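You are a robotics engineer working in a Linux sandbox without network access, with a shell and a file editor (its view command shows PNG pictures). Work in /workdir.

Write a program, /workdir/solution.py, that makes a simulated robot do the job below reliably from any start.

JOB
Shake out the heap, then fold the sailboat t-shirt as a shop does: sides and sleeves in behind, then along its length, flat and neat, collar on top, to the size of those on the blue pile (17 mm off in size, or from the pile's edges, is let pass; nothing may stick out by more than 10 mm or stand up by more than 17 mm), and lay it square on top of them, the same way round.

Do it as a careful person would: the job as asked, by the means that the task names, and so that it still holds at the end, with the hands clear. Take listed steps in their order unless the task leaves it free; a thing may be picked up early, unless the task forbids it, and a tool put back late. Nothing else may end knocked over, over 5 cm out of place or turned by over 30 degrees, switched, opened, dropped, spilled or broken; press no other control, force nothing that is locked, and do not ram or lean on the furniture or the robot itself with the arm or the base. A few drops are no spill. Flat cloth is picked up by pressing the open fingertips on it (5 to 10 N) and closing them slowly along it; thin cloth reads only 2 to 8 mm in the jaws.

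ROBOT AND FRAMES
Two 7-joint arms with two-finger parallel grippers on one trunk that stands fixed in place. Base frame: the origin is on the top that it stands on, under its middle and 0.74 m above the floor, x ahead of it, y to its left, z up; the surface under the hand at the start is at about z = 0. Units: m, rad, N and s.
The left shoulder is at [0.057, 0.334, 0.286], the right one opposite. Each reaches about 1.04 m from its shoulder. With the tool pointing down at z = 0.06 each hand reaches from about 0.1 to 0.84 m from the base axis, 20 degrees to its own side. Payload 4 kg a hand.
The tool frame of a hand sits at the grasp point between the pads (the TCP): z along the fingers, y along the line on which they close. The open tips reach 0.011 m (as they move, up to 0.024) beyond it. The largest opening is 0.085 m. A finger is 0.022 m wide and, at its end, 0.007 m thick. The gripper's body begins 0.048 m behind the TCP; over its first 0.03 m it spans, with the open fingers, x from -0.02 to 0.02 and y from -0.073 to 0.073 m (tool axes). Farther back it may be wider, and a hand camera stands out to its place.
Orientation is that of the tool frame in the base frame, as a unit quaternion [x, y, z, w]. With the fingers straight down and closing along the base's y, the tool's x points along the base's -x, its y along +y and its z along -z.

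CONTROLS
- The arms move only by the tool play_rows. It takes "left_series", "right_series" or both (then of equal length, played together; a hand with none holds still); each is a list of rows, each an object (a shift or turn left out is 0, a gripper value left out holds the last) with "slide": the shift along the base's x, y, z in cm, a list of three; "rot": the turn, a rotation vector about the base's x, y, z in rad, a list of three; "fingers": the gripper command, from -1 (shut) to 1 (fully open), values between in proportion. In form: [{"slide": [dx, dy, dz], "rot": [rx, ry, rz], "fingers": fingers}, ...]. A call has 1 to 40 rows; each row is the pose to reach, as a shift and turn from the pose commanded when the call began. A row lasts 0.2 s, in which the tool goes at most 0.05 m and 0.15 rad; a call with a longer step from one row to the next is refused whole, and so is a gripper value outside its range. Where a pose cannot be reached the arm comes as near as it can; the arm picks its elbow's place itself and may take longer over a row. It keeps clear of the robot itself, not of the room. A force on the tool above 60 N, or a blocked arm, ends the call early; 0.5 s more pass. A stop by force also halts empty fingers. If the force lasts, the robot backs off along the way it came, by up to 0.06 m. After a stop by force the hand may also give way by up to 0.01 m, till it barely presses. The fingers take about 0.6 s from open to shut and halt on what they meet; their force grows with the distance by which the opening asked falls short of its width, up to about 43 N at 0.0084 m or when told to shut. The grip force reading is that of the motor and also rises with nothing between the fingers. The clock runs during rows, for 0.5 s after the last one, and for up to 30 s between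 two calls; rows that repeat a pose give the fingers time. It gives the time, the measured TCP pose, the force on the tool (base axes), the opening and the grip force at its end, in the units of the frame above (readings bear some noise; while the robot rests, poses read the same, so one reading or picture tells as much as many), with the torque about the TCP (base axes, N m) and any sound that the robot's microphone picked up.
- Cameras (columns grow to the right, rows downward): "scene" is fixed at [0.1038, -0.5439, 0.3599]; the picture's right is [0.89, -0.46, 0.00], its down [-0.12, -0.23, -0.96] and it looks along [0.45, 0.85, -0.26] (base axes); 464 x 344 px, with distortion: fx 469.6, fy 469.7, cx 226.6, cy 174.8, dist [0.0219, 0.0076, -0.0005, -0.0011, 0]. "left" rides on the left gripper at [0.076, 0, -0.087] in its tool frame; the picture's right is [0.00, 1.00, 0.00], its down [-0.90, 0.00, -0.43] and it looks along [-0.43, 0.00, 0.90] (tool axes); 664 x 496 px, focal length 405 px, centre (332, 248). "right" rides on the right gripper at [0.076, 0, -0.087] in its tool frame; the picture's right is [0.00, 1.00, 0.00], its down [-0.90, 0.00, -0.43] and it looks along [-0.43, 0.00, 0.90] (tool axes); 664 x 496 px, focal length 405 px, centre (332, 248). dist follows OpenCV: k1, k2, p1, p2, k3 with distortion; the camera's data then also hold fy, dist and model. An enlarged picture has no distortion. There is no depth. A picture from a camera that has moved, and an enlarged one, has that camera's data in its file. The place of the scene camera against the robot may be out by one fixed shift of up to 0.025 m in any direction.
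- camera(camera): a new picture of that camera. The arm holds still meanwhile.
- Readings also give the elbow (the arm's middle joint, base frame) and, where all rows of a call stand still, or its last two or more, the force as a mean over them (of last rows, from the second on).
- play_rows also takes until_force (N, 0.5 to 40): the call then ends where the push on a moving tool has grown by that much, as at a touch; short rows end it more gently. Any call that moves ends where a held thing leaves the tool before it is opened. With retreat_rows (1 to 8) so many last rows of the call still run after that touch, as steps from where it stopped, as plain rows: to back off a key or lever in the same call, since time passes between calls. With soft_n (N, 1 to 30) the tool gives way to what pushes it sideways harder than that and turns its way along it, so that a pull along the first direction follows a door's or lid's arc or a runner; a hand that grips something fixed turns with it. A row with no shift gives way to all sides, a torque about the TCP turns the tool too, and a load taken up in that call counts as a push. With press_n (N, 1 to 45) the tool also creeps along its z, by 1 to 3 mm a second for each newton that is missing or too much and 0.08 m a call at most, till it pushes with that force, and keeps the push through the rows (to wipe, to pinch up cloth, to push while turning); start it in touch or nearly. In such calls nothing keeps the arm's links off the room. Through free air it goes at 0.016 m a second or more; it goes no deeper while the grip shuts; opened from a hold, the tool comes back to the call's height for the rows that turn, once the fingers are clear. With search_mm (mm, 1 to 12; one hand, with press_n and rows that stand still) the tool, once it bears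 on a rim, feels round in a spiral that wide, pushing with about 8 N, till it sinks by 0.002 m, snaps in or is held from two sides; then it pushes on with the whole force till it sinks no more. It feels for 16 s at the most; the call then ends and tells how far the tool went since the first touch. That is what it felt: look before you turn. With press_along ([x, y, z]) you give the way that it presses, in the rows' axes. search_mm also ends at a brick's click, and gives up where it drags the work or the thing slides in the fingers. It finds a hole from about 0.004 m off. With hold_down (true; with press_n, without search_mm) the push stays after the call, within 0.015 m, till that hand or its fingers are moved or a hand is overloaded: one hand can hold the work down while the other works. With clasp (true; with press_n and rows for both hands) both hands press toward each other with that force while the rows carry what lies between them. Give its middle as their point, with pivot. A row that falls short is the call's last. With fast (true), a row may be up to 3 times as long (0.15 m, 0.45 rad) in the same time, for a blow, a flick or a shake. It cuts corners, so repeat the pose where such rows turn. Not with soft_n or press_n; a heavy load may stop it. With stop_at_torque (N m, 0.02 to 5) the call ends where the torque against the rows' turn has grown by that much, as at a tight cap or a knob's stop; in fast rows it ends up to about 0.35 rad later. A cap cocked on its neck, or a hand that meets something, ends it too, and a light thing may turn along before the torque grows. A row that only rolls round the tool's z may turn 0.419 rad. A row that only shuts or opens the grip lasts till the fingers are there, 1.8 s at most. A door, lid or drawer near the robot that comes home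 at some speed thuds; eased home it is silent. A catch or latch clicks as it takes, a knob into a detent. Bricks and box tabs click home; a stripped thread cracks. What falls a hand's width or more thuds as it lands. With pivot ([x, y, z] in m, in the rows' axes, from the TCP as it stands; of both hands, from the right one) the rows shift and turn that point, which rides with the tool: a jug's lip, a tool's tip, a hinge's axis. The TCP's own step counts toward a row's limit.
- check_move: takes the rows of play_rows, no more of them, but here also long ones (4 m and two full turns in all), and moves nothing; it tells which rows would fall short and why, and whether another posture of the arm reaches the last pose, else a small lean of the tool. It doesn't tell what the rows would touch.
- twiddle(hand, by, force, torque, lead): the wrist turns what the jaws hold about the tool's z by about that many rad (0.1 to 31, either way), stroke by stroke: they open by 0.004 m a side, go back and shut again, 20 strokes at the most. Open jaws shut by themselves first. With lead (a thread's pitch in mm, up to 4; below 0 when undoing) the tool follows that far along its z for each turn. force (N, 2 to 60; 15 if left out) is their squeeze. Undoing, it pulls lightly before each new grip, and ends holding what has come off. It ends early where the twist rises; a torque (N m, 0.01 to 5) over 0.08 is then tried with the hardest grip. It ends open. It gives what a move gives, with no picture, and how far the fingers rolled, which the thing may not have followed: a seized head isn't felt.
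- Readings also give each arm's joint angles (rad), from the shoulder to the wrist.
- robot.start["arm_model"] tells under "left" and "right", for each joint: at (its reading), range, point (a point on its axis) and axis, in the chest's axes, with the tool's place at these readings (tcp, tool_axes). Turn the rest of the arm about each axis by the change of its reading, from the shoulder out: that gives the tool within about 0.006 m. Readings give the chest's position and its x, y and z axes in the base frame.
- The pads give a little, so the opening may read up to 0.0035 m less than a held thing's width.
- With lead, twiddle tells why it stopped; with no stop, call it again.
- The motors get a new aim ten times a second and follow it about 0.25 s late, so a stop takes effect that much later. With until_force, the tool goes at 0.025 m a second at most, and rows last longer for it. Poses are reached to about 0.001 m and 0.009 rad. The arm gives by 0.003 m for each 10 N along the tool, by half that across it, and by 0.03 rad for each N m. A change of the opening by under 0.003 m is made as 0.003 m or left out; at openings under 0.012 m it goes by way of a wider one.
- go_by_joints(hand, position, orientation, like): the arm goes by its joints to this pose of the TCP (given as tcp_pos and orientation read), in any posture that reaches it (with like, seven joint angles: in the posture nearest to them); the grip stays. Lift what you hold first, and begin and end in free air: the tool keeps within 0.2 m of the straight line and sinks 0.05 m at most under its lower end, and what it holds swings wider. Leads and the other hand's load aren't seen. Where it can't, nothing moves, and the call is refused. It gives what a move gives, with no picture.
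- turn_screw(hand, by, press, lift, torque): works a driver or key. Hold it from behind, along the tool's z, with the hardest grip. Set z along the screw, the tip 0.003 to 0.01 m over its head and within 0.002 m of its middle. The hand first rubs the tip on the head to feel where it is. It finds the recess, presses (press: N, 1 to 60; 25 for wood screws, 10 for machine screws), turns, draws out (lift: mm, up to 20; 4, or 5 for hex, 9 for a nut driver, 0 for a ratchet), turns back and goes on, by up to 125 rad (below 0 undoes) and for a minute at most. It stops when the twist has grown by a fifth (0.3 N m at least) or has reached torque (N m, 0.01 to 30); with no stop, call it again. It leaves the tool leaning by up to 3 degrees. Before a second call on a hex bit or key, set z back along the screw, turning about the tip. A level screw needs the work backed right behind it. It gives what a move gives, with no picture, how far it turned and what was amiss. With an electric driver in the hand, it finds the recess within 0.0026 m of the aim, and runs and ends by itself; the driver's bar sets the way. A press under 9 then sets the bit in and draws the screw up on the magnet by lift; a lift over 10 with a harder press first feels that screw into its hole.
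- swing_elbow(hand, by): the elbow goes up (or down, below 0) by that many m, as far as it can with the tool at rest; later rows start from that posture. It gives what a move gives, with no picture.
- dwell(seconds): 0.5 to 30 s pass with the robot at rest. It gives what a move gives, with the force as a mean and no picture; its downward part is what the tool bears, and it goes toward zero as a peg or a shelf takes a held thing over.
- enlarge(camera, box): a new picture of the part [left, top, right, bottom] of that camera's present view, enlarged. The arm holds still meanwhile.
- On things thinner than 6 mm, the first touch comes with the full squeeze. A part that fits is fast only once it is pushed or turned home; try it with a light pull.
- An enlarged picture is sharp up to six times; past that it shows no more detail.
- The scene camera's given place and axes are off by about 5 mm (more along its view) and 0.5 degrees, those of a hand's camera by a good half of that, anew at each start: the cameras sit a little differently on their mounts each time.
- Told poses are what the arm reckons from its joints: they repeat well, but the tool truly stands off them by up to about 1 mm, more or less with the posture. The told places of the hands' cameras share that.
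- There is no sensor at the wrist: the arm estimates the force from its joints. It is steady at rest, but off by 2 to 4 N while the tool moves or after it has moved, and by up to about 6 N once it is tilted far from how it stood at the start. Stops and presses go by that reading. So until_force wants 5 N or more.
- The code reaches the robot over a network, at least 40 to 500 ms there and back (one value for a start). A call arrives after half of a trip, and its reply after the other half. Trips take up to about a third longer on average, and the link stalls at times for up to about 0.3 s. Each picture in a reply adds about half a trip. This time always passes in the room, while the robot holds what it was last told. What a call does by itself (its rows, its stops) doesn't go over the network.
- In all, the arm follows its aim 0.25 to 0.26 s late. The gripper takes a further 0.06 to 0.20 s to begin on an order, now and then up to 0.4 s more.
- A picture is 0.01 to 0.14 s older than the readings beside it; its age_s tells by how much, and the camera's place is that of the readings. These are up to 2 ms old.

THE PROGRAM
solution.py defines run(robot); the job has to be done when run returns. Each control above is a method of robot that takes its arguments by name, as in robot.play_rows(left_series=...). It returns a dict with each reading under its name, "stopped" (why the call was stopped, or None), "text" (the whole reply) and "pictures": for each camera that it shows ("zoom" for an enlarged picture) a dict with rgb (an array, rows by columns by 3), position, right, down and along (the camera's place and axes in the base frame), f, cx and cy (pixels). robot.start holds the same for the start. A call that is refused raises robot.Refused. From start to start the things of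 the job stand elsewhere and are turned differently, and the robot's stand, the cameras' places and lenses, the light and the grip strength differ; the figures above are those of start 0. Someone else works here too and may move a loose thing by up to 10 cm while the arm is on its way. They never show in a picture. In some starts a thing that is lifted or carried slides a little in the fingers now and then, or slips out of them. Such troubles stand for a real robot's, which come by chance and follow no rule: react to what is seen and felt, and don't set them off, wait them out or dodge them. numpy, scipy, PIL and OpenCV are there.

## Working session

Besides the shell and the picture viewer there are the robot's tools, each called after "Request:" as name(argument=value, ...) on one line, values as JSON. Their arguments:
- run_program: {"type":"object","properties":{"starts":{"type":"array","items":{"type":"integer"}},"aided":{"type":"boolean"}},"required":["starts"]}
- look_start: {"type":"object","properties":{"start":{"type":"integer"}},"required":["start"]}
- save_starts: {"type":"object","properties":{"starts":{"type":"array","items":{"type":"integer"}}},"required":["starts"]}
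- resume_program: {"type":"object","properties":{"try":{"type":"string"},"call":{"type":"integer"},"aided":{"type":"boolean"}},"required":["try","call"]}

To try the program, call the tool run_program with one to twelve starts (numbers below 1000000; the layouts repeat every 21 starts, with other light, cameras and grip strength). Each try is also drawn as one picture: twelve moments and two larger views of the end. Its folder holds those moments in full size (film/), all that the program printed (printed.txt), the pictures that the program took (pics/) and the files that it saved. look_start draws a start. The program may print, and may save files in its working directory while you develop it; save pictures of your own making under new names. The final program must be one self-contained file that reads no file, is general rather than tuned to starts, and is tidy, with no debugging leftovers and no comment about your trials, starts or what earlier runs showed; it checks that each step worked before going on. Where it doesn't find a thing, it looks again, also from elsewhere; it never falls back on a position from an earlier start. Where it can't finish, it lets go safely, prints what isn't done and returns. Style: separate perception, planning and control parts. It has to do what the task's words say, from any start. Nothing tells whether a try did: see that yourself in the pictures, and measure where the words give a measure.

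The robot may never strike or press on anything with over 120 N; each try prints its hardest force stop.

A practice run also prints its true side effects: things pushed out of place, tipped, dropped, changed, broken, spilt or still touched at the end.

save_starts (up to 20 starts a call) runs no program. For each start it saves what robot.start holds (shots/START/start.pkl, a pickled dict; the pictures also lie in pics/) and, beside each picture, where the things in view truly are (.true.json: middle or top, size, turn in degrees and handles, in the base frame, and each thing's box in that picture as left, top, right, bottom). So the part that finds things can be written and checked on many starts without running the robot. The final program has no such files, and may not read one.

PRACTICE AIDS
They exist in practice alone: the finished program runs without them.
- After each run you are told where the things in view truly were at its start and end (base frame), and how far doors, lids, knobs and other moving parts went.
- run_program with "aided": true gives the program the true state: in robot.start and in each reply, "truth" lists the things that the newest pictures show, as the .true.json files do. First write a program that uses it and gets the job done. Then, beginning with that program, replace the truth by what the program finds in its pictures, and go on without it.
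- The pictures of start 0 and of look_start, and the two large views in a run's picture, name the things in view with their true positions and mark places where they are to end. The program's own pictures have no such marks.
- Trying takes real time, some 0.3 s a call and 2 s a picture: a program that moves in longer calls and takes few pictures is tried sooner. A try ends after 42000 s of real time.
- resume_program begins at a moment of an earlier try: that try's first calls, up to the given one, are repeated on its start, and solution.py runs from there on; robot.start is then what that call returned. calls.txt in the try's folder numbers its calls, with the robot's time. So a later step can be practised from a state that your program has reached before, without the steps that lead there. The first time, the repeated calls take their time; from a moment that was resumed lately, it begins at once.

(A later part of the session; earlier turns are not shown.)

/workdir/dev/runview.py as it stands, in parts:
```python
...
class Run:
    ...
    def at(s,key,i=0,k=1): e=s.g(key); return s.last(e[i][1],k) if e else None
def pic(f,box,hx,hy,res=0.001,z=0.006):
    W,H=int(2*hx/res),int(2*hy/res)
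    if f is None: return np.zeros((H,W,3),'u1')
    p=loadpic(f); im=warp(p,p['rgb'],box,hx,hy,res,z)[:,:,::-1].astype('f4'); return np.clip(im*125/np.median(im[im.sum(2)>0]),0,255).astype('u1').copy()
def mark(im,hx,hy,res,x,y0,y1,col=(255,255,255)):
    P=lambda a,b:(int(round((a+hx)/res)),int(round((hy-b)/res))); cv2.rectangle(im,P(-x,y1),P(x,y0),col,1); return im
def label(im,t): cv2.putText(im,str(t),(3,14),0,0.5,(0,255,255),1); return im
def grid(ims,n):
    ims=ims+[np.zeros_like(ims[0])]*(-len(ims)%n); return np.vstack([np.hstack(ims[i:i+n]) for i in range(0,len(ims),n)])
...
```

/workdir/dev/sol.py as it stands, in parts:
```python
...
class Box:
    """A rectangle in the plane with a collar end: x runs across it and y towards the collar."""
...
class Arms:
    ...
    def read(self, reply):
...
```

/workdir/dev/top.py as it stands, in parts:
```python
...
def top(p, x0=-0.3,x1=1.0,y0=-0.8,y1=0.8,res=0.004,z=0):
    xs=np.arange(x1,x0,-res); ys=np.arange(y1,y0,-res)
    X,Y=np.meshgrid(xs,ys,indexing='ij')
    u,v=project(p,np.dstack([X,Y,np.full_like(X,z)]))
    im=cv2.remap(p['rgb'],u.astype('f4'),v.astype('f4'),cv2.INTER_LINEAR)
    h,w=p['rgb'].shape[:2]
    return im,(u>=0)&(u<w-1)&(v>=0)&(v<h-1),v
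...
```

```bash
cd /workdir; for s in 252 255 256 259 260 261 263 264 265 266 270 254; do echo "== $s $(grep -c '^DID' runs/016_start$s/log.txt) $(grep -h '^Not done\|^The shirt\|Error' runs/016_start$s/log.txt)"; grep -h "^DID\|^HELD\|^JAWS\|^AGAIN\|^FLAT" runs/016_start$s/log.txt | sed 's/^DID \(.\)[a-z]* \([0-9]*\).*/\1\2 |/; s/^FLAT \(.\).*/flat=\1/; s/^JAWS/J/; s/^HELD/>/' | tr '\n' ' '; echo; grep -h "^PACKET\|^STACK" runs/016_start$s/log.txt | cut -c1-150; done
```

```text
== 252 4 Not done: a move ended early (stopped in row 17 (right hand): the held thing left the tool; the commanded pose is now the measured one).
J 4.8/28 6.4/6 > 4.8/27 6.0/6 T40 | J 2.0/10 3.6/28 > 2.0/10 3.2/28 T61 | flat=T J 1.6/28 2.0/28 > 1.6/28 2.0/28 T80 | J 3.2/28 3.2/25 > 3.2/28 3.2/25 T96 | J 1.6/28 1.2/7 
== 255 9 Not done: the shirt is on the pile, but the print is not on top and it is not the size of the pile and it is not square on the pile.
J 4.4/42 6.7/8 AGAIN 4.4/42 6.7/8 > 4.4/42 6.7/7 T47 | J 3.0/35 3.0/42 > 3.0/35 3.0/42 T66 | flat=T J 3.0/31 2.2/16 > 2.2/31 2.2/16 T81 | J 3.0/32 2.2/42 > 3.0/33 2.2/41 T97 | J 1.9/20 0.0/1 AGAIN 1.9/20 0.0/0 > 1.9/20 0.0/0 F114 | J 3.3/26 0.0/2 AGAIN 3.3/26 0.0/0 > 3.3/26 0.0/0 F131 | J 4.4/7 0.0/1 AGAIN 4.1/7 0.0/0 > 4.1/7 0.0/0 F148 | J 0.0/12 2.2/17 AGAIN 0.0/12 2.2/16 > 0.0/12 2.2/16 F194 | J 1.1/21 2.2/30 > 0.7/19 2.2/29 T218 | 
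PACKET [-0. -0.] -0.003998209529132879 0.18244937754956614 0.41949388453449443
STACK 226 [ 0.041 -0.031  0.063  0.06 ] 0.042 0.024 ['the print is not on top', 'it is not the size of the pile', 'it is not square on the pile', 'a p
STACK 242 [ 0.038 -0.028  0.058  0.062] 0.044 0.016 ['the print is not on top', 'it is not the size of the pile', 'it is not square on the pile']
== 256 8 Not done: the shirt is on the pile, but it is not the size of the pile and it is not square on the pile.
J 4.7/36 4.4/35 > 4.7/36 4.0/36 T44 | J 4.0/8 2.9/26 > 4.0/7 2.9/26 T67 | flat=T J 3.2/36 2.9/17 > 2.9/36 2.9/17 T82 | J 2.5/30 3.2/33 > 2.1/29 3.2/32 T98 | J 2.9/6 0.0/11 > 2.9/6 0.0/11 F113 | J 2.5/36 0.0/6 > 2.5/36 0.0/6 F128 | J 2.9/27 2.9/6 > 2.5/27 2.5/6 T145 | J 4.0/23 3.6/36 > 3.6/23 3.2/36 T182 | 
PACKET [-0.005 -0.157] 0.13928302274987203 0.19719251074484256 0.21775218333132096
STACK 193 [0.015 0.004 0.003 0.001] 0.067 0.018 ['it is not the size of the pile', 'a part of it stands up']
STACK 217 [ 0.018  0.002  0.004 -0.   ] 0.068 0.012 ['it is not the size of the pile', 'it is not square on the pile']
== 259 7 Not done: the shirt is on the pile, but it is not the size of the pile and it is not square on the pile and a part of it stands up.
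J 5.2/23 7.6/4 AGAIN 4.8/22 7.6/4 > 4.8/23 6.8/3 T45 | J 3.2/12 6.4/5 AGAIN 2.8/22 5.6/3 > 2.8/22 3.2/23 T66 | flat=T J 3.2/9 4.8/6 AGAIN 3.2/10 4.8/5 > 3.2/10 4.8/5 T86 | J 4.4/2 2.4/5 AGAIN 2.4/23 2.4/4 > 2.4/23 2.4/4 T107 | J 3.2/23 0.0/18 > 3.2/23 0.0/18 F126 | J 3.2/18 2.4/14 AGAIN 3.2/18 2.4/14 > 3.2/17 2.0/23 T152 | J 6.4/19 7.6/13 AGAIN 6.4/17 6.8/12 > 5.2/14 4.4/23 T186 | 
PACKET [ 0.003 -0.151] 0.01985044010254544 0.20337033735950474 0.22431372486294088
STACK 194 [ 0.031  0.002 -0.02   0.012] 0.07 0.012 ['it is not the size of the pile', 'it is not square on the pile']
STACK 212 [ 0.031  0.002 -0.02   0.012] 0.067 0.021 ['it is not the size of the pile', 'it is not square on the pile', 'a part of it stands up']
== 260 10 Not done: the shirt was not seen on the pile.
J 4.4/44 4.4/40 > 4.4/44 4.4/44 T48 | J 2.3/44 3.1/44 > 2.3/44 3.1/44 T67 | flat=T J 2.3/44 3.6/44 > 2.3/44 3.6/44 T83 | J 2.3/18 2.3/28 > 2.9/18 2.3/27 T100 | J 1.6/34 0.0/35 > 1.6/34 0.0/35 F118 | J 2.3/29 0.0/36 > 2.3/29 0.0/36 F139 | J 2.9/44 0.0/0 > 2.9/44 0.0/0 F161 | J 0.0/34 1.6/29 > 0.0/34 1.6/29 F199 | J 0.0/16 0.8/44 > 0.0/16 0.8/44 F214 | J 0.0/35 0.5/23 > 0.0/35 0.5/23 F229 | 
PACKET [-0.003 -0.005] -0.027449941258700594 0.19191155469653348 0.4318997480075663
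== 261 10 Not done: the shirt was not seen on the pile.
J 6.3/5 7.6/5 AGAIN 6.3/5 7.3/5 > 6.3/5 5.0/37 T50 | J 2.6/38 5.0/10 AGAIN 2.6/38 4.3/9 > 2.3/38 4.0/8 T72 | flat=T J 2.3/23 5.6/4 AGAIN 2.3/24 4.0/38 > 2.3/23 4.0/37 T90 | J 2.3/38 3.3/11 AGAIN 2.3/38 3.3/11 > 2.3/38 3.3/11 T109 | J 2.6/5 0.0/30 AGAIN 2.3/5 0.0/30 > 2.3/5 0.0/30 F128 | J 2.0/38 0.0/30 > 2.0/38 0.0/30 F149 | J 2.3/27 0.0/1 AGAIN 2.3/26 0.0/0 > 2.3/26 0.0/0 F172 | J 0.0/27 1.3/20 > 0.0/27 1.3/20 F216 | J 0.0/30 1.7/37 > 0.0/30 1.7/37 F231 | J 0.0/31 2.3/38 > 0.0/31 2.3/38 F246 | 
PACKET [-0.    -0.002] -0.015917780466108145 0.18103114055892322 0.43277347686533274
== 263 6 Not done: the shirt is on the pile, but a part of it stands up.
J 6.8/4 3.7/36 > 4.3/35 3.7/36 T51 | J 2.5/36 3.1/36 > 2.5/36 3.1/36 T70 | flat=T J 2.5/29 2.5/36 > 2.5/29 2.5/36 T102 | J 3.1/36 3.1/11 > 2.8/35 2.8/10 T122 | J 2.5/26 2.5/8 > 2.5/26 1.9/7 T141 | J 7.1/19 5.9/24 > 6.5/16 5.3/22 T176 | 
PACKET [ 0.    -0.136] 0.041922036712628064 0.19533992098387143 0.2169452463643337
STACK 190 [ 0.006  0.009 -0.008 -0.004] 0.067 0.042 ['a part of it stands up']
STACK 206 [ 0.008  0.009 -0.007 -0.003] 0.067 0.042 ['a part of it stands up']
== 264 4 Not done: a move ended early (out of reach).
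J 7.6/4 5.3/17 AGAIN 7.3/3 4.8/17 > 4.8/25 4.5/16 T47 | J 2.5/25 3.6/24 > 2.8/25 3.1/25 T68 | flat=T J 4.5/24 2.5/25 > 4.5/25 2.5/25 T90 | J 3.1/18 2.5/18 > 3.1/18 2.5/18 T107 | 
== 265 8 Not done: the shirt is on the pile, but the print is not on top and it is not the size of the pile and it is not square on the pile and a part of it stands up.
J 4.9/27 5.9/7 > 4.9/27 4.3/27 T46 | J 3.2/26 6.7/3 > 3.2/26 2.7/26 T69 | flat=T J 2.7/26 1.9/26 > 2.4/27 1.9/27 T84 | J 3.2/27 2.4/11 > 3.2/27 2.4/11 T100 | J 4.3/2 0.0/6 > 4.3/2 0.0/6 F117 | J 3.2/26 0.0/16 > 3.2/26 0.0/16 F132 | J 3.5/26 0.0/0 > 3.5/26 0.0/0 F146 | J 1.1/27 3.5/27 > 1.1/26 3.5/27 T194 | 
PACKET [-0.008 -0.009] -0.01881196318377576 0.19573123046185714 0.4347605520507105
STACK 207 [0.04  0.    0.058 0.088] 0.05 0.059 ['the print is not on top', 'it is not the size of the pile', 'it is not square on the pile', 'a part o
STACK 228 [ 0.049 -0.001  0.068  0.069] 0.054 0.029 ['the print is not on top', 'it is not the size of the pile', 'it is not square on the pile', 'a p
== 266 6 Not done: a move ended early (stopped in row 2 (left hand): the force on the tool passed its limit at 60 N (the readings are from after the stop); the commanded pose is now the measured one).
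J 6.0/4 8.1/4 AGAIN 6.0/5 8.1/3 > 5.7/4 4.8/28 T49 | J 3.9/3 3.3/31 AGAIN 2.4/31 3.3/31 > 2.4/31 3.3/30 T76 | flat=T J 3.3/31 2.4/31 > 3.3/32 2.4/31 T96 | J 2.4/30 2.7/6 AGAIN 2.4/31 2.7/7 > 2.4/31 3.3/6 T119 | J 33.3/14 0.0/25 AGAIN 33.3/14 0.0/26 > 33.3/14 0.0/26 F135 | J 0.0/23 0.0/14 AGAIN 0.0/23 0.0/14 > 0.0/23 0.0/14 F155 | 
== 270 10 Not done: the shirt was not seen on the pile.
J 4.8/37 7.6/5 > 4.8/36 7.1/4 T48 | J 2.8/10 2.8/39 > 2.8/11 2.8/39 T70 | flat=T J 3.7/38 2.3/36 > 3.2/38 2.3/36 T87 | J 2.3/16 2.3/14 > 2.3/15 2.3/15 T104 | J 1.6/39 0.0/31 > 1.6/39 0.0/31 F124 | J 1.6/14 0.0/1 > 1.6/14 0.0/1 F149 | J 1.6/39 0.0/20 > 1.6/39 0.0/20 F174 | J 0.0/31 0.0/11 > 0.0/31 0.0/11 F224 | J 0.0/31 0.7/39 > 0.0/31 0.7/39 F245 | J 0.0/30 2.1/25 > 0.0/30 2.1/25 F266 | 
PACKET [ 0.003 -0.003] 0.0076263089065991 0.18408513748529248 0.4283875918759159
== 254 6 Not done: the shirt is on the pile, but it is not the size of the pile and it is not square on the pile.
J 8.2/2 6.6/6 AGAIN 5.1/20 6.6/4 > 4.7/20 6.2/4 T49 | J 7.4/4 3.5/19 AGAIN 7.4/4 3.5/19 > 7.0/3 3.5/19 T69 | flat=T J 3.1/22 2.3/21 > 3.1/21 2.3/22 T86 | J 3.1/17 4.3/22 > 2.7/17 3.9/22 T121 | J 3.5/6 2.3/11 AGAIN 3.1/4 2.3/11 > 2.7/4 2.0/11 T140 | J 4.7/21 5.5/14 AGAIN 4.3/22 5.1/13 > 4.3/21 4.3/22 T173 | 
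PACKET [ 0.002 -0.148] 0.020775008668500572 0.20139864950567227 0.21438243424366524
STACK 188 [ 0.019  0.016 -0.01  -0.002] 0.069 0.01 ['it is not the size of the pile', 'it is not square on the pile']
STACK 213 [ 0.018  0.016 -0.009 -0.002] 0.07 0.01 ['it is not the size of the pile', 'it is not square on the pile']
```

```bash
cd /workdir && awk '/^STRIP/{f=1} f&&/^DID/{exit} f' runs/016_start260/log.txt | cut -c1-400 | sed 's/ e=\[[^]]*\]//g; s/ q=\[[^]]*\]//g' | grep -v check_move; cd dev; python runview.py 016 strip 252 255 256 259 260 261 263 264 265 266 270 254
```

```text
STRIP [ 0.009 -0.003] -0.00957521182110277 0.18640163670594706 0.445899598495958 [array([0.09 , 0.095, 0.095, 0.095, 0.095, 0.097, 0.101]), array([0.084, 0.084, 0.084, 0.084, 0.083, 0.082, 0.083])]
#106 play_rows n=10 {'fast': True} real=8 t=165.8 l:[0.585, -0.107, 0.189] w=0.0403 g=0.1 F=[-1.1, 0.1, -1.2] r:[0.555, -0.303, 0.124] w=0.0400 g=0.0 F=[1.7, -0.1, 2.4]
#107 swing_elbow n=0 {'hand': 'left', 'by': 0.04985181789805991} real=5 t=167.7 l:[0.584, -0.107, 0.19] w=0.0403 g=0.0 F=[-3.3, 0.3, -0.3] !! left hand out of reach, approached as far as the arm can: row 1
#108 swing_elbow n=0 {'hand': 'right', 'by': 0.020450115667462226} real=3 t=168.7 r:[0.555, -0.303, 0.125] w=0.0400 g=0.0 F=[1.9, 0.0, 2.5] !! right hand out of reach, approached as far as the arm can: row 1
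#110 play_rows n=4 {'fast': True} real=4 t=170.6 l:[0.635, -0.114, 0.076] w=0.0403 g=0.0 F=[-2.9, 0.1, -2.2] r:[0.583, -0.271, 0.075] w=0.0400 g=0.1 F=[2.6, 3.3, 1.8]
#111 swing_elbow n=0 {'hand': 'left', 'by': 0.04842444955301227} real=5 t=172.6 l:[0.635, -0.114, 0.076] w=0.0403 g=0.0 F=[-2.0, -0.2, -0.8] !! left hand out of reach, approached as far as the arm can: row 1
PLAN 112 3.0 {'left': (array([ 0.618, -0.124,  0.008,  2.048, -0.034,  0.067]), array([ 0.188, -0.027,  0.014,  0.648,  0.21 ,  0.089]), np.float64(0.67)), 'right': (array([ 0.57 , -0.255,  0.008,  0.648,  0.   ,  0.   ]), array([ 0.174, -0.165,  0.014,  2.048, -0.107,  0.371]), np.float64(0.37))}
#113 camera n=0 {'camera': 'left'} real=2 t=None
#114 camera n=0 {'camera': 'right'} real=2 t=None
HOVER [0.045 0.    0.053 0.   ]
#115 play_rows n=2 {} real=43 t=175.4 l:[0.635, -0.113, 0.03] w=0.0403 g=0.1 F=[-1.8, 0.4, -0.8] r:[0.582, -0.271, 0.03] w=0.0400 g=0.1 F=[2.3, 2.6, 3.1]
#116 play_rows n=5 {'press_n': 7.0, 'press_along': [0, 0, -1]} real=59 t=177.1 l:[0.626, -0.118, 0.028] w=0.0177 g=0.2 F=[0.7, -0.6, 2.9] r:[0.577, -0.263, 0.028] w=0.0185 g=0.0 F=[2.7, 0.6, 3.1]
#117 play_rows n=2 {} real=65 t=178.7 l:[0.618, -0.122, 0.028] w=0.0016 g=34.2 F=[-1.0, 0.8, 3.1] r:[0.57, -0.255, 0.029] w=0.0000 g=34.8 F=[3.5, 3.3, 2.0]
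JAWS 1.6/34 0.0/35
HELD 1.6/34 0.0/35
#118 play_rows n=5 {} real=69 t=180.8 l:[0.615, -0.12, 0.08] w=0.0296 g=0.1 F=[-1.4, -0.6, -1.8] r:[0.57, -0.255, 0.084] w=0.0299 g=0.0 F=[0.9, 1.3, 1.5]
```

View /workdir/view/a.png

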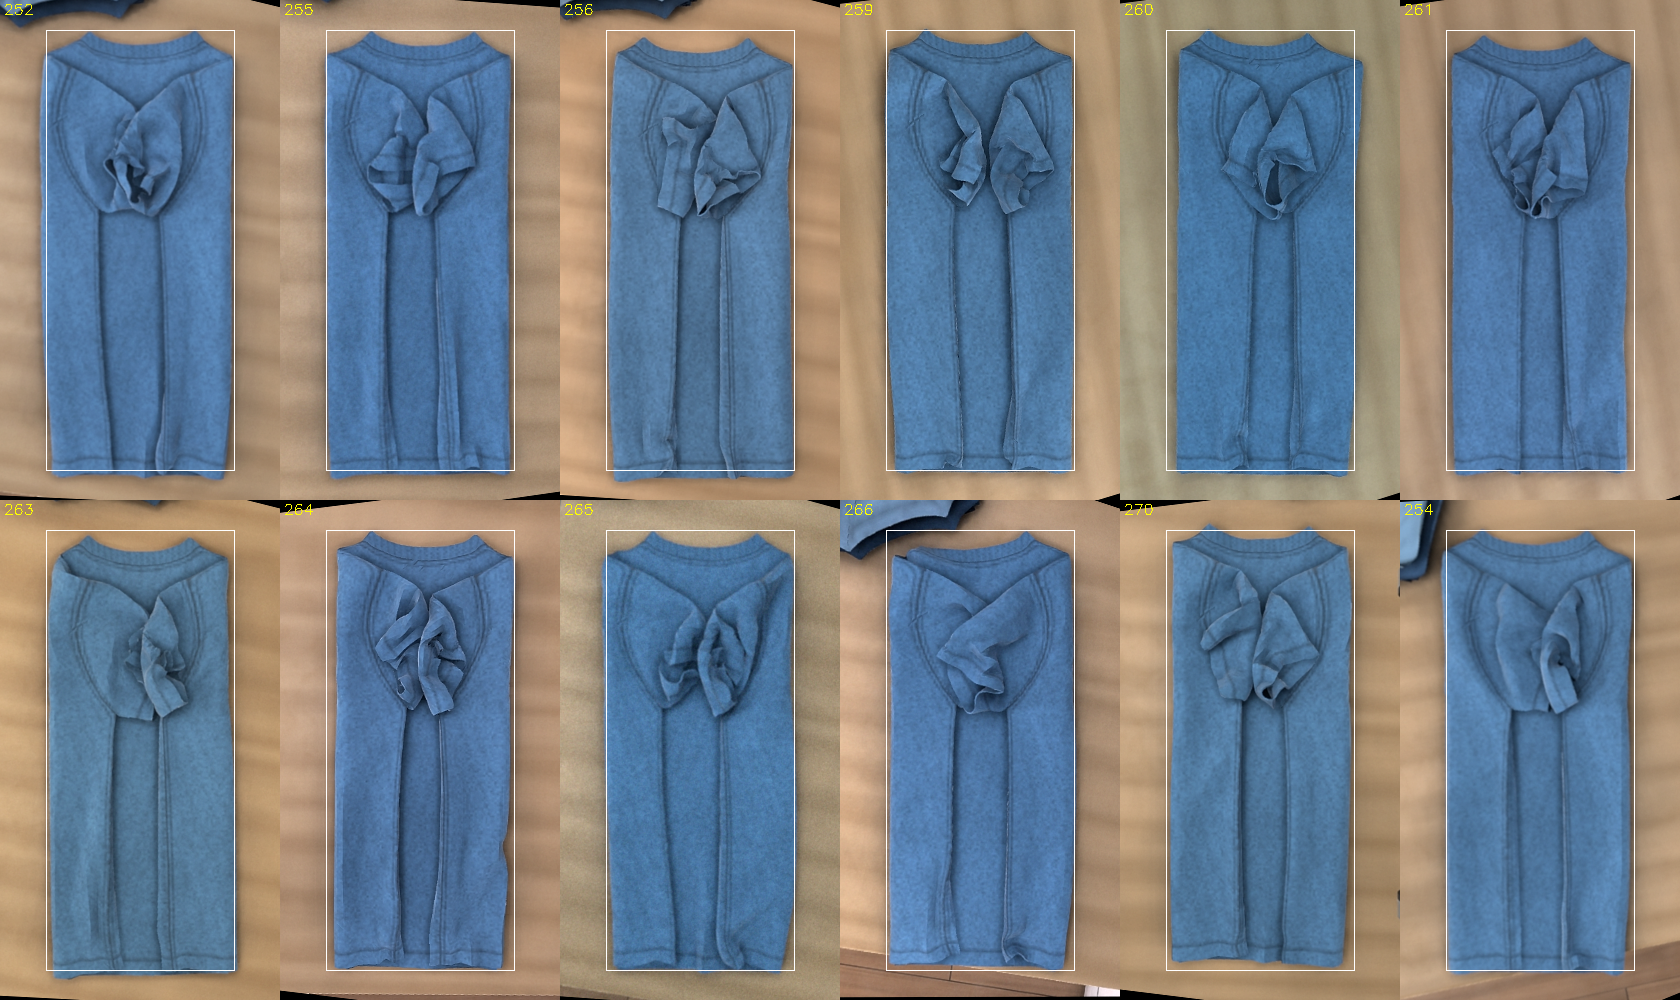

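```bash
cd /workdir && cat > dev/pinches.py <<'E'
import re,glob,sys
def hands(l): return {h:(float(z),float(w),float(g),float(f)) for h,z,w,g,f in re.findall(r' ([lr]):\[[^,]*,[^,]*, ([-\d.]+)\] w=([\d.]+) g=([-\d.]+) F=\[[^,]*,[^,]*, ([-\d.]+)\]',l)}
for s in sys.argv[2:]:
    L=open(f'/workdir/runs/{sys.argv[1]}_start{s}/log.txt').read().split('\n'); print('==',s)
    for i,l in enumerate(L):
        if l.startswith('JAWS'):
            a,b,c=(hands(L[i-k]) for k in(3,2,1))
            print('  '.join(f"{h}: z {a[h][0]*1000:.0f}>{b[h][0]*1000:.0f}>{c[h][0]*1000:.0f} F {a[h][3]:.0f}>{b[h][3]:.0f}>{c[h][3]:.0f} w {c[h][1]*1000:.1f}" for h in a))
E
python dev/pinches.py 016 256 259 263 254 265 252
```

```text
== 256
l: z 24>26>26 F 2>7>5 w 4.7  r: z 25>26>27 F -2>7>5 w 4.4
l: z 27>27>27 F 0>7>4 w 4.0  r: z 26>26>26 F -1>8>3 w 2.9
l: z 27>28>29 F 2>6>4 w 3.2  r: z 28>28>28 F -1>7>4 w 2.9
l: z 28>28>29 F 2>9>7 w 2.5  r: z 27>26>27 F 0>7>3 w 3.2
l: z 31>29>30 F 5>3>0 w 2.9  r: z 30>28>29 F 0>6>1 w 0.0
l: z 30>28>29 F 1>5>2 w 2.5  r: z 30>28>28 F 0>5>4 w 0.0
l: z 30>28>29 F 1>5>2 w 2.9  r: z 30>28>28 F -1>6>6 w 2.9
l: z 37>30>30 F 1>4>4 w 4.0  r: z 38>29>30 F -1>1>4 w 3.6
== 259
l: z 23>26>26 F 2>5>6 w 5.2  r: z 24>27>27 F 2>6>6 w 7.6
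l: z 26>26>26 F 1>7>4 w 3.2  r: z 26>26>26 F -1>8>5 w 6.4
l: z 27>26>26 F 0>8>6 w 3.2  r: z 27>28>28 F 2>6>4 w 4.8
l: z 27>26>26 F 2>6>3 w 4.4  r: z 28>28>29 F 3>8>4 w 2.4
l: z 30>28>28 F 1>6>3 w 3.2  r: z 30>28>28 F 2>2>0 w 0.0
l: z 31>28>28 F 1>5>4 w 3.2  r: z 30>27>28 F 0>5>4 w 2.4
l: z 38>30>31 F 0>4>5 w 6.4  r: z 38>29>30 F -1>0>3 w 7.6
== 263
l: z 24>26>27 F 1>8>3 w 6.8  r: z 24>27>27 F 3>10>6 w 3.7
l: z 27>26>26 F -0>8>4 w 2.5  r: z 26>26>26 F 1>7>3 w 3.1
l: z 28>28>28 F 3>6>5 w 2.5  r: z 28>28>28 F 3>9>3 w 2.5
l: z 29>29>29 F 1>8>5 w 3.1  r: z 27>26>26 F 2>6>4 w 3.1
l: z 30>29>30 F 1>3>-1 w 2.5  r: z 29>28>28 F 1>5>3 w 2.5
l: z 37>28>30 F 0>3>6 w 7.1  r: z 37>29>31 F 3>4>3 w 5.9
== 254
l: z 23>26>26 F 1>8>4 w 8.2  r: z 24>28>28 F 3>8>6 w 6.6
l: z 26>26>26 F 1>7>4 w 7.4  r: z 26>26>26 F 2>6>4 w 3.5
l: z 26>26>26 F 4>7>3 w 3.1  r: z 28>27>28 F 1>4>2 w 2.3
l: z 29>29>29 F 2>6>5 w 3.1  r: z 26>27>27 F 1>6>5 w 4.3
l: z 30>27>28 F -1>7>4 w 3.5  r: z 30>28>29 F 3>4>4 w 2.3
l: z 38>28>30 F -0>3>3 w 4.7  r: z 38>31>31 F 2>3>3 w 5.5
== 265
l: z 23>26>27 F 1>7>4 w 4.9  r: z 24>27>28 F 3>7>6 w 5.9
l: z 26>27>27 F 1>6>5 w 3.2  r: z 26>26>27 F 1>7>4 w 6.7
l: z 27>27>27 F 2>6>5 w 2.7  r: z 28>27>27 F 0>7>4 w 1.9
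l: z 27>28>28 F 5>8>4 w 3.2  r: z 28>28>28 F 0>8>5 w 2.4
l: z 31>28>29 F 1>7>6 w 4.3  r: z 30>28>28 F 1>4>1 w 0.0
l: z 31>29>31 F 2>5>2 w 3.2  r: z 30>28>28 F 1>4>4 w 0.0
l: z 31>28>30 F 1>4>1 w 3.5  r: z 29>28>28 F 0>6>4 w 0.0
l: z 34>26>26 F 1>3>2 w 1.1  r: z 34>29>30 F 2>0>2 w 3.5
== 252
l: z 23>26>27 F 2>7>4 w 4.8  r: z 24>27>28 F 0>8>7 w 6.4
l: z 26>26>26 F 0>8>4 w 2.0  r: z 27>27>27 F -0>10>5 w 3.6
l: z 26>26>27 F 4>7>3 w 1.6  r: z 28>26>26 F -0>5>3 w 2.0
l: z 28>28>28 F 2>7>5 w 3.2  r: z 26>26>26 F -0>8>4 w 3.2
l: z 36>37>39 F 18>0>1 w 1.6  r: z 30>27>27 F -2>7>3 w 1.2
```

```bash
cd /workdir/dev && cat > v1.py <<'E'
import sys
from runview import *
b=sys.argv[1]; R=[Run(f'{b}_start{s}') for s in sys.argv[2:]]; top=[];bot=[]
for r in R:
    top.append(label(mark(pic(r.at('PACKET')[0],Box(r.body.at(0,-0.145),r.body.angle+np.pi,0,0),0.14,0.16,0.0008,0.014),0.14,0.16,0.0008,0.0945,-0.1145,0.1145),r.start))
    bot.append(label(mark(pic(r.at('STACK',0,2)[0],r.pile,0.14,0.16,0.0008,0.056),0.14,0.16,0.0008,0.0945,-0.1145,0.1145),r.start))
cv2.imwrite('/workdir/view/a.png',grid(top+bot,len(R)))
E
python v1.py 016 256 259 263 254; cd ..; for s in 256 259 263 254; do grep -h "^STATE" runs/016_start$s/log.txt | tail -3 | sed "s/'own_corners.*//" | cut -c1-200;  grep -h "^PILE" runs/016_start$s/log.txt; done
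```

```text
STATE see {'centre': [0.424, -0.278, 0.015], 'corners': [[0.483, -0.163, 0.02], [0.304, -0.214, 0.008], [0.368, -0.397, 0.031], [0.535, -0.336, 0.003]], 'top_z': 0.052, 
STATE inspect {'centre': [0.254, 0.224, 0.054], 'corners': [[0.324, 0.34, 0.05], [0.143, 0.307, 0.049], [0.177, 0.099, 0.061], [0.353, 0.137, 0.078]], 'top_z': 0.083, 
STATE inspect {'centre': [0.254, 0.224, 0.053], 'corners': [[0.324, 0.34, 0.05], [0.143, 0.307, 0.049], [0.177, 0.099, 0.061], [0.365, 0.144, 0.059]], 'top_z': 0.076, 
PILE 24 [0.26  0.219] -1.357 0.193 0.2321 0.039 [-0.002 -0.003] 0.022
PILE 157 [0.26  0.219] -1.356 0.1906 0.2279 0.043 [-0.002 -0.003] 0.022
STATE see {'centre': [0.277, -0.103, 0.015], 'corners': [[0.184, -0.009, 0.025], [0.164, -0.168, 0.002], [0.356, -0.208, 0.023], [0.383, -0.022, 0.015]], 'top_z': 0.044, 
STATE inspect {'centre': [0.347, 0.249, 0.055], 'corners': [[0.304, 0.365, 0.07], [0.204, 0.211, 0.05], [0.399, 0.119, 0.043], [0.469, 0.298, 0.057]], 'top_z': 0.08, 
STATE inspect {'centre': [0.347, 0.249, 0.055], 'corners': [[0.306, 0.368, 0.068], [0.204, 0.211, 0.05], [0.399, 0.119, 0.043], [0.469, 0.3, 0.057]], 'top_z': 0.078, 
PILE 22 [0.344 0.23 ] -1.94 0.1909 0.2302 0.042 [ 0.002 -0.002] 0.015
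PILE 161 [0.346 0.224] -1.953 0.1918 0.2304 0.041 [-0.002  0.003] 0.002
STATE see {'centre': [0.423, -0.235, 0.014], 'corners': [[0.495, -0.124, 0.025], [0.312, -0.165, 0.016], [0.352, -0.341, 0.007], [0.533, -0.314, 0.002]], 'top_z': 0.041, 
STATE inspect {'centre': [0.309, 0.272, 0.053], 'corners': [[0.387, 0.38, 0.056], [0.208, 0.357, 0.053], [0.227, 0.163, 0.053], [0.424, 0.192, 0.05]], 'top_z': 0.075, 
STATE inspect {'centre': [0.309, 0.272, 0.053], 'corners': [[0.387, 0.38, 0.055], [0.208, 0.357, 0.052], [0.226, 0.163, 0.053], [0.424, 0.192, 0.05]], 'top_z': 0.072, 
PILE 22 [0.314 0.265] -1.423 0.1913 0.23 0.041 [-0.    -0.005] 0.025
PILE 151 [0.314 0.265] -1.423 0.1916 0.2312 0.039 [-0.    -0.005] 0.025
STATE see {'centre': [0.436, -0.301, 0.015], 'corners': [[0.365, -0.193, 0.025], [0.323, -0.386, 0.01], [0.503, -0.417, 0.013], [0.547, -0.227, 0.025]], 'top_z': 0.038, 
STATE inspect {'centre': [0.351, 0.172, 0.054], 'corners': [[0.315, 0.293, 0.043], [0.213, 0.134, 0.04], [0.397, 0.032, 0.043], [0.476, 0.214, 0.058]], 'top_z': 0.078, 
STATE inspect {'centre': [0.351, 0.172, 0.054], 'corners': [[0.315, 0.293, 0.043], [0.213, 0.134, 0.041], [0.397, 0.032, 0.043], [0.474, 0.219, 0.067]], 'top_z': 0.077, 
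PILE 24 [0.349 0.157] -2.021 0.1909 0.2309 0.042 [0.    0.001] 0.021
PILE 154 [0.348 0.161] -2.034 0.1914 0.2307 0.042 [ 0.003 -0.001] 0.008
```

View /workdir/view/a.png

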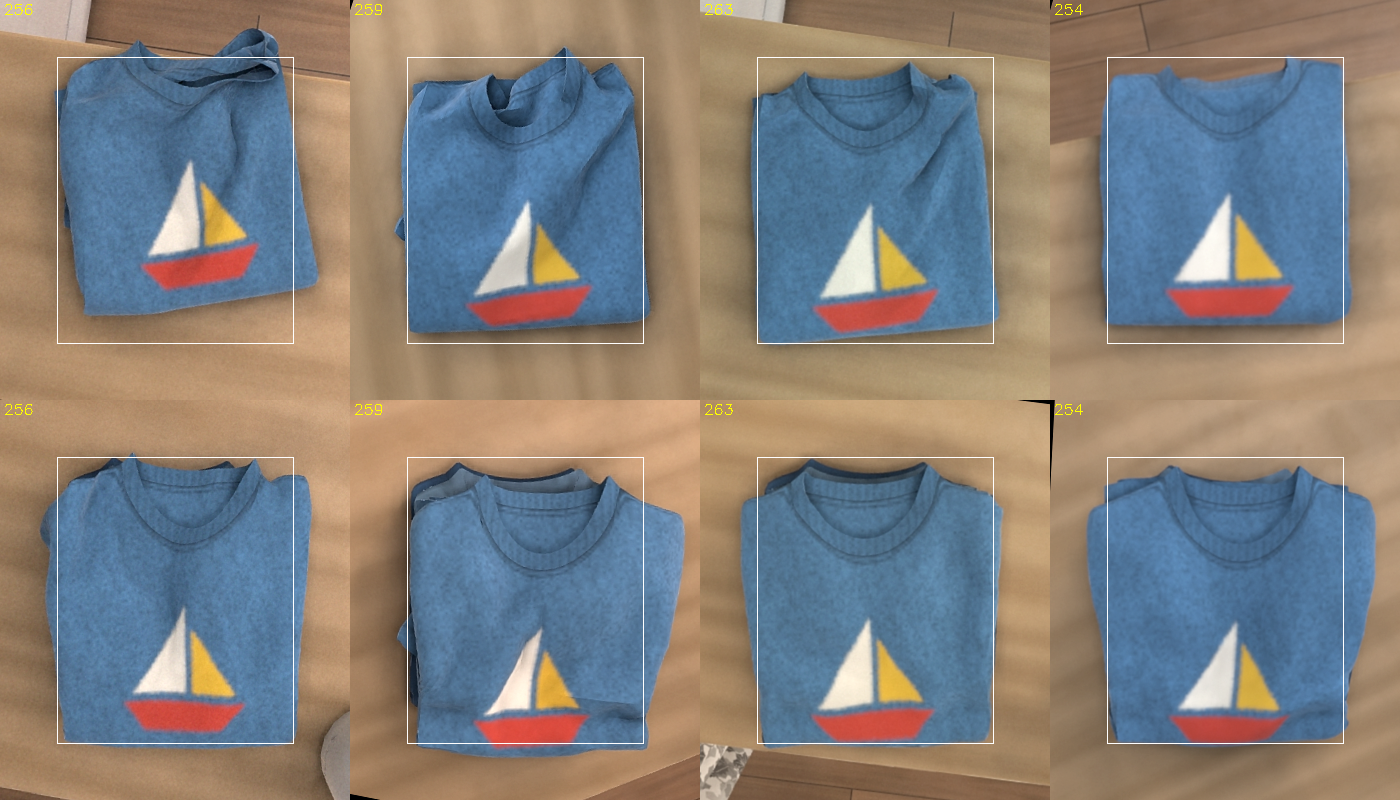

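```bash
cd /workdir && sh() { sed 's/ e=\[[^]]*\]//g; s/ g=[^ ]* F=\[[^]]*\]//g; s/real=[0-9]* //' | cut -c1-330; }; awk '/^STRIP/{f=1} f' runs/016_start264/log.txt | sh | head -14; echo; awk '/^STRIP/{f=1} f' runs/016_start252/log.txt | sh | grep "^PLAN"; grep -h "^SITE\|^PILE\|^BODY" runs/016_start252/log.txt runs/016_start266/log.txt; grep -c swing_elbow runs/016_*/log.txt | cut -d: -f2 | tr '\n' ' '; grep -c go_by runs/016_*/log.txt | cut -d: -f2 | tr '\n' ' '; grep -h "check_move.*!!" runs/016_*/log.txt | sed 's/.*!! //; s/[0-9.]\+/N/g' | cut -c1-170 | sort | uniq -c | sort -rn | head
```

```text
STRIP [ 0.003 -0.001] -0.01546533228666025 0.1798554102824299 0.43840760122009065 [array([0.085, 0.087, 0.087, 0.091, 0.089, 0.092, 0.094]), array([0.088, 0.088, 0.086, 0.086, 0.085, 0.085, 0.085])]
#116 check_move n=14 {} t=None !! right hand would fall short: row 12, 13, 14 (row 12: joint 6, 7 at its end (1 is at the shoulder); short by 0.006 m and 1.745 rad; another posture of the arm reaches the last pose)
#117 play_rows n=10 {'fast': True} t=187.8 l:[0.367, 0.154, 0.124] w=0.0395 q=[0.4, 0.4, -0.2, 2.1, 0.2, 0.7, 1.4] r:[0.485, 0.024, 0.148] w=0.0403 q=[1.2, 0.9, 1.1, 1.3, -0.8, 1.4, 0.3]
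#118 swing_elbow n=0 {'hand': 'left', 'by': 0.02089497418090001} t=188.8 l:[0.366, 0.154, 0.125] w=0.0395 q=[0.4, 0.4, -0.2, 2.1, 0.2, 0.7, 1.4] !! left hand out of reach, approached as far as the arm can: row 1
#119 swing_elbow n=0 {'hand': 'right', 'by': 0.0868047229422365} t=191.1 r:[0.484, 0.024, 0.149] w=0.0403 q=[0.9, 0.8, 0.4, 1.3, -0.3, 1.2, -0.0] !! right hand out of reach, approached as far as the arm can: row 1
#120 check_move n=4 {} t=None
#121 play_rows n=4 {'fast': True} t=192.9 l:[0.343, 0.09, 0.107] w=0.0395 q=[0.5, 0.5, -0.3, 2.1, 0.3, 0.7, 1.7] r:[0.491, 0.07, 0.103] w=0.0403 q=[1.1, 0.9, 0.7, 1.3, -0.6, 1.2, -0.8] !! left hand out of reach, approached as far as the arm can: row 3 (row 3: the arm would meet the other arm; short by 0.015 m and 0.122 rad)
#122 play_rows n=2 {} t=193.9 l:[0.343, 0.09, 0.107] w=0.0395 q=[0.5, 0.5, -0.3, 2.1, 0.3, 0.7, 1.7] r:[0.491, 0.07, 0.104] w=0.0403 q=[1.1, 0.9, 0.7, 1.3, -0.6, 1.2, -0.8]
#123 check_move n=3 {} t=None !! left hand would fall short: row 2, 3 (row 2: the arm would meet the other arm; short by 0.013 m and 0.0 rad; no clear posture reaches the last pose from here; it does with the tool turned by [-0.227, -0.122, -0.017] rad about the base axes)
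#124 swing_elbow n=0 {'hand': 'left', 'by': 0.02448146804376881} t=195.1 l:[0.343, 0.09, 0.107] w=0.0395 q=[0.5, 0.5, -0.3, 2.1, 0.3, 0.7, 1.7] !! left hand out of reach, approached as far as the arm can: row 1
#125 swing_elbow n=0 {'hand': 'right', 'by': 0.045439969198953864} t=196.7 r:[0.491, 0.07, 0.104] w=0.0403 q=[0.9, 0.9, 0.3, 1.2, -0.3, 1.1, -0.9] !! right hand out of reach, approached as far as the arm can: row 1
#126 check_move n=3 {} t=None
#127 play_rows n=3 {} t=198.8 l:[0.343, 0.09, 0.204] w=0.0395 q=[0.4, 0.3, -0.4, 1.9, 0.2, 1.0, 1.8] r:[0.491, 0.07, 0.204] w=0.0403 q=[0.9, 0.8, 0.4, 1.1, -0.2, 1.3, -1.0]
Not done: a move ended early (out of reach).

PLAN 105 0.0 {'left': (array([ 0.305,  0.05 ,  0.008, -2.625, -0.065, -0.037]), array([ 0.366, -0.37 ,  0.014, -3.365,  0.058,  0.204]), np.float64(0.2)), 'right': (array([ 0.441,  0.072,  0.008, -0.223,  0.   ,  0.   ]), array([ 0.503, -0.352,  0.014,  0.517,  0.2  , -0.254]), np.float64(0.4))}
PILE 19 [0.261 0.209] -1.29 0.1911 0.2299 0.045 [ 0.004 -0.004] 0.019
SITE [ 0.4  -0.13] 1.7453292519943295
BODY [0.003 0.009] -0.03786547231706505 0.33 0.4490301704800468
PILE 27 [0.242 0.141] -1.063 0.1912 0.2297 0.04 [ 0.002 -0.005] 0.019
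SITE [ 0.4  -0.15] 1.7453292519943295
BODY [ 0.006 -0.006] -0.023343355069214144 0.321 0.4344092134850153
13 36 29 35 33 38 40 36 24 36 25 60 0 0 0 0 0 0 0 0 0 0 1 0      17 left hand would fall short: row N (row N: joint N, N at its end (N is at the shoulder); short by N m and N rad; another posture of the arm reaches the last pose)
     10 left hand would fall short: row N (row N: joint N at its end (N is at the shoulder); short by N m and N rad; another posture of the arm reaches the last pose)
      8 left hand would fall short: row N, N, N (row N: joint N at its end (N is at the shoulder); short by N m and N rad; another posture of the arm reaches the last pose)
      7 left hand would fall short: row N, N (row N: joint N, N at its end (N is at the shoulder); short by N m and N rad; another posture of the arm reaches the last pose)
      6 right hand would fall short: row N, N, N (row N: joint N, N at its end (N is at the shoulder); short by N m and N rad; another posture of the arm reaches the last pose)
      6 right hand would fall short: row N, N (row N: joint N, N at its end (N is at the shoulder); short by N m and N rad; another posture of the arm reaches the last pose)
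      5 right hand would fall short: row N (row N: joint N, N at its end (N is at the shoulder); short by N m and N rad; another posture of the arm reaches the last pose)
      3 right hand would fall short: row N, N (row N: joint N at its end (N is at the shoulder); short by N m and N rad; another posture of the arm reaches the last pose)
      2 right hand would fall short: row N, N, N, N, N, N, N (row N: joint N, N at its end (N is at the shoulder); short by N m and N rad; another posture of the arm reaches the 
      2 left hand would fall short: row N, N, N, N, N (row N: joint N, N at its end (N is at the shoulder); short by N m and N rad; another posture of the arm reaches the last po
```

```bash
cd /workdir/dev && cat layout.py t23.py tables.py | cut -c1-260; grep -h "^HOVER" ../runs/016_*/log.txt | tr -d '[]' | awk '{for(i=2;i<=NF;i++) if($i>0.25) {print; break}}' | head -20
```

```text
from sol import *
import sol,util
from t23 import space_of
def canvas(sp,s,res=0.003):
    P=lambda xy:np.round(np.c_[(0.66-np.atleast_2d(xy)[:,1])/res,(0.95-np.atleast_2d(xy)[:,0])/res]).astype('i4')
    im=np.full((int(1.05/res),int(1.32/res),3),40,'u1'); cv2.fillPoly(im,[P(sp.table.corners)],(100,135,165))
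    for w in sp.table.walls:
        n=w[:2]; t=left_of(n); o=n*w[2]; cv2.polylines(im,[P([o+t,o-t])],False,(255,255,255),3)
    cv2.fillPoly(im,[P(sp.pile.corners())],(160,145,110)); cv2.circle(im,tuple(map(int,P(sp.pile.at(0,0.09))[0])),6,(90,60,20),-1)
    for p in POSTS: cv2.circle(im,tuple(map(int,P(p[:2])[0])),int(p[2]/res),(200,200,200),-1)
    for h in HANDS: cv2.circle(im,tuple(map(int,P(SHOULDER[h][:2])[0])),int(0.72/res),(0,160,0),1)
    cv2.circle(im,tuple(map(int,P(util.truth(s)[0]['centre'][:2])[0])),int(0.09/res),(200,100,0),1); cv2.putText(im,str(s),(3,16),0,0.6,(0,255,255),2)
    return im,P
SH=mirrored(np.array([[0.161,0],[0.158,0.25],[0.195,0.25],[0.21,0.32],[0.18,0.365],[0.125,0.398],[0.052,0.437]]))
if __name__=='__main__':
    import sys
    from runview import grid
    ims=[]
    for s in map(int,sys.argv[1:]):
        sp=space_of(s); im,P=canvas(sp,s); cv2.polylines(im,[P(on_shirt(Box([0.4,0],np.pi/2,0.32,0.44),*SH.T))],True,(255,0,0),1); ims.append(im)
    cv2.imwrite('../view/a.png',grid(ims,4))
from sol import *
import sol,tables,util,sys,time
from stereo import truepile
def space_of(s):
    sp=Space(); sp.table=tables.load(s%21); sp.pile=truepile(s); return sp
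if __name__=='__main__':
  for s in map(int,sys.argv[1:]):
    sp=space_of(s); t=time.time(); b=choose_site(sp); log=[]; keep=sol.ranked
    def spy(*a): o=keep(*a); log.append('%.0f(%.1f)'%(o[0][0],o[0][1].drawback)); return o
    sol.ranked=spy; sol.folding_cost(sp,b,1e9); sol.ranked=keep
    cb=clearance(sp,on_shirt(b,*dense(mirrored(BODY_OUTLINE)).T)).min(); cs=clearance(sp,on_shirt(b,*mirrored(SLEEVE_OUTLINE).T)).min()
    print(s,np.round(b.centre,2),round(np.degrees(b.angle)),'clear %.3f %.3f'%(cb,cs),*log,'pile',np.round(sp.pile.centre,2),round(np.degrees(sp.pile.angle)),'cpu',round(time.time()-t),flush=True)
import glob,pickle,sol,util,numpy as np,cv2,mock
def load(s):
    fs=glob.glob(f'/workdir/runs/00[89]_start{s%21}/table.pkl')
    return pickle.load(open(fs[0],'rb'))[0] if fs else mock.table_of(s)
if __name__=='__main__':
    ims=[]
    for s in range(21):
        T=load(s); fs=sorted(glob.glob(f'/workdir/runs/00[89]_start{s}/pics/*.png'))[3:7]
        im=np.zeros((760,540,3),'u1')
        for f in fs:
            p=util.loadpic(f); m=util.rgbmap(p); seen=sol.View(p).from_above()[3]; im[seen]=(m*(120/np.median(m[seen]))).clip(0,255).astype('u1')[seen]
        im[T.clutter]=(0,0,160); util.poly(im,T.corners,(0,255,0),w=2)
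        for w in T.walls: util.poly(im,[w[:2]*w[2]+sol.left_of(w[:2]),w[:2]*w[2]-sol.left_of(w[:2])],(0,0,255),False,2)
        for p in sol.POSTS: cv2.circle(im,tuple(int(v) for v in sol.to_cell(p[:2])),int(p[2]/sol.CELL),(255,255,255),2)
        ims.append(util.upright(im)[50:,50:-50]); print(s,np.round(T.walls,3).tolist(),end='; ')
    cv2.imwrite('../view/b.png',util.sheet(ims,6,320,list(range(21))))
HOVER 0.066 0.    0.419 0.   
HOVER 0.    0.003 0.    0.963
```

```bash
cd /workdir/dev && python layout.py 1 6 19 17 5 20 10 16 0 2 14 15
```

```text
(no output)
```

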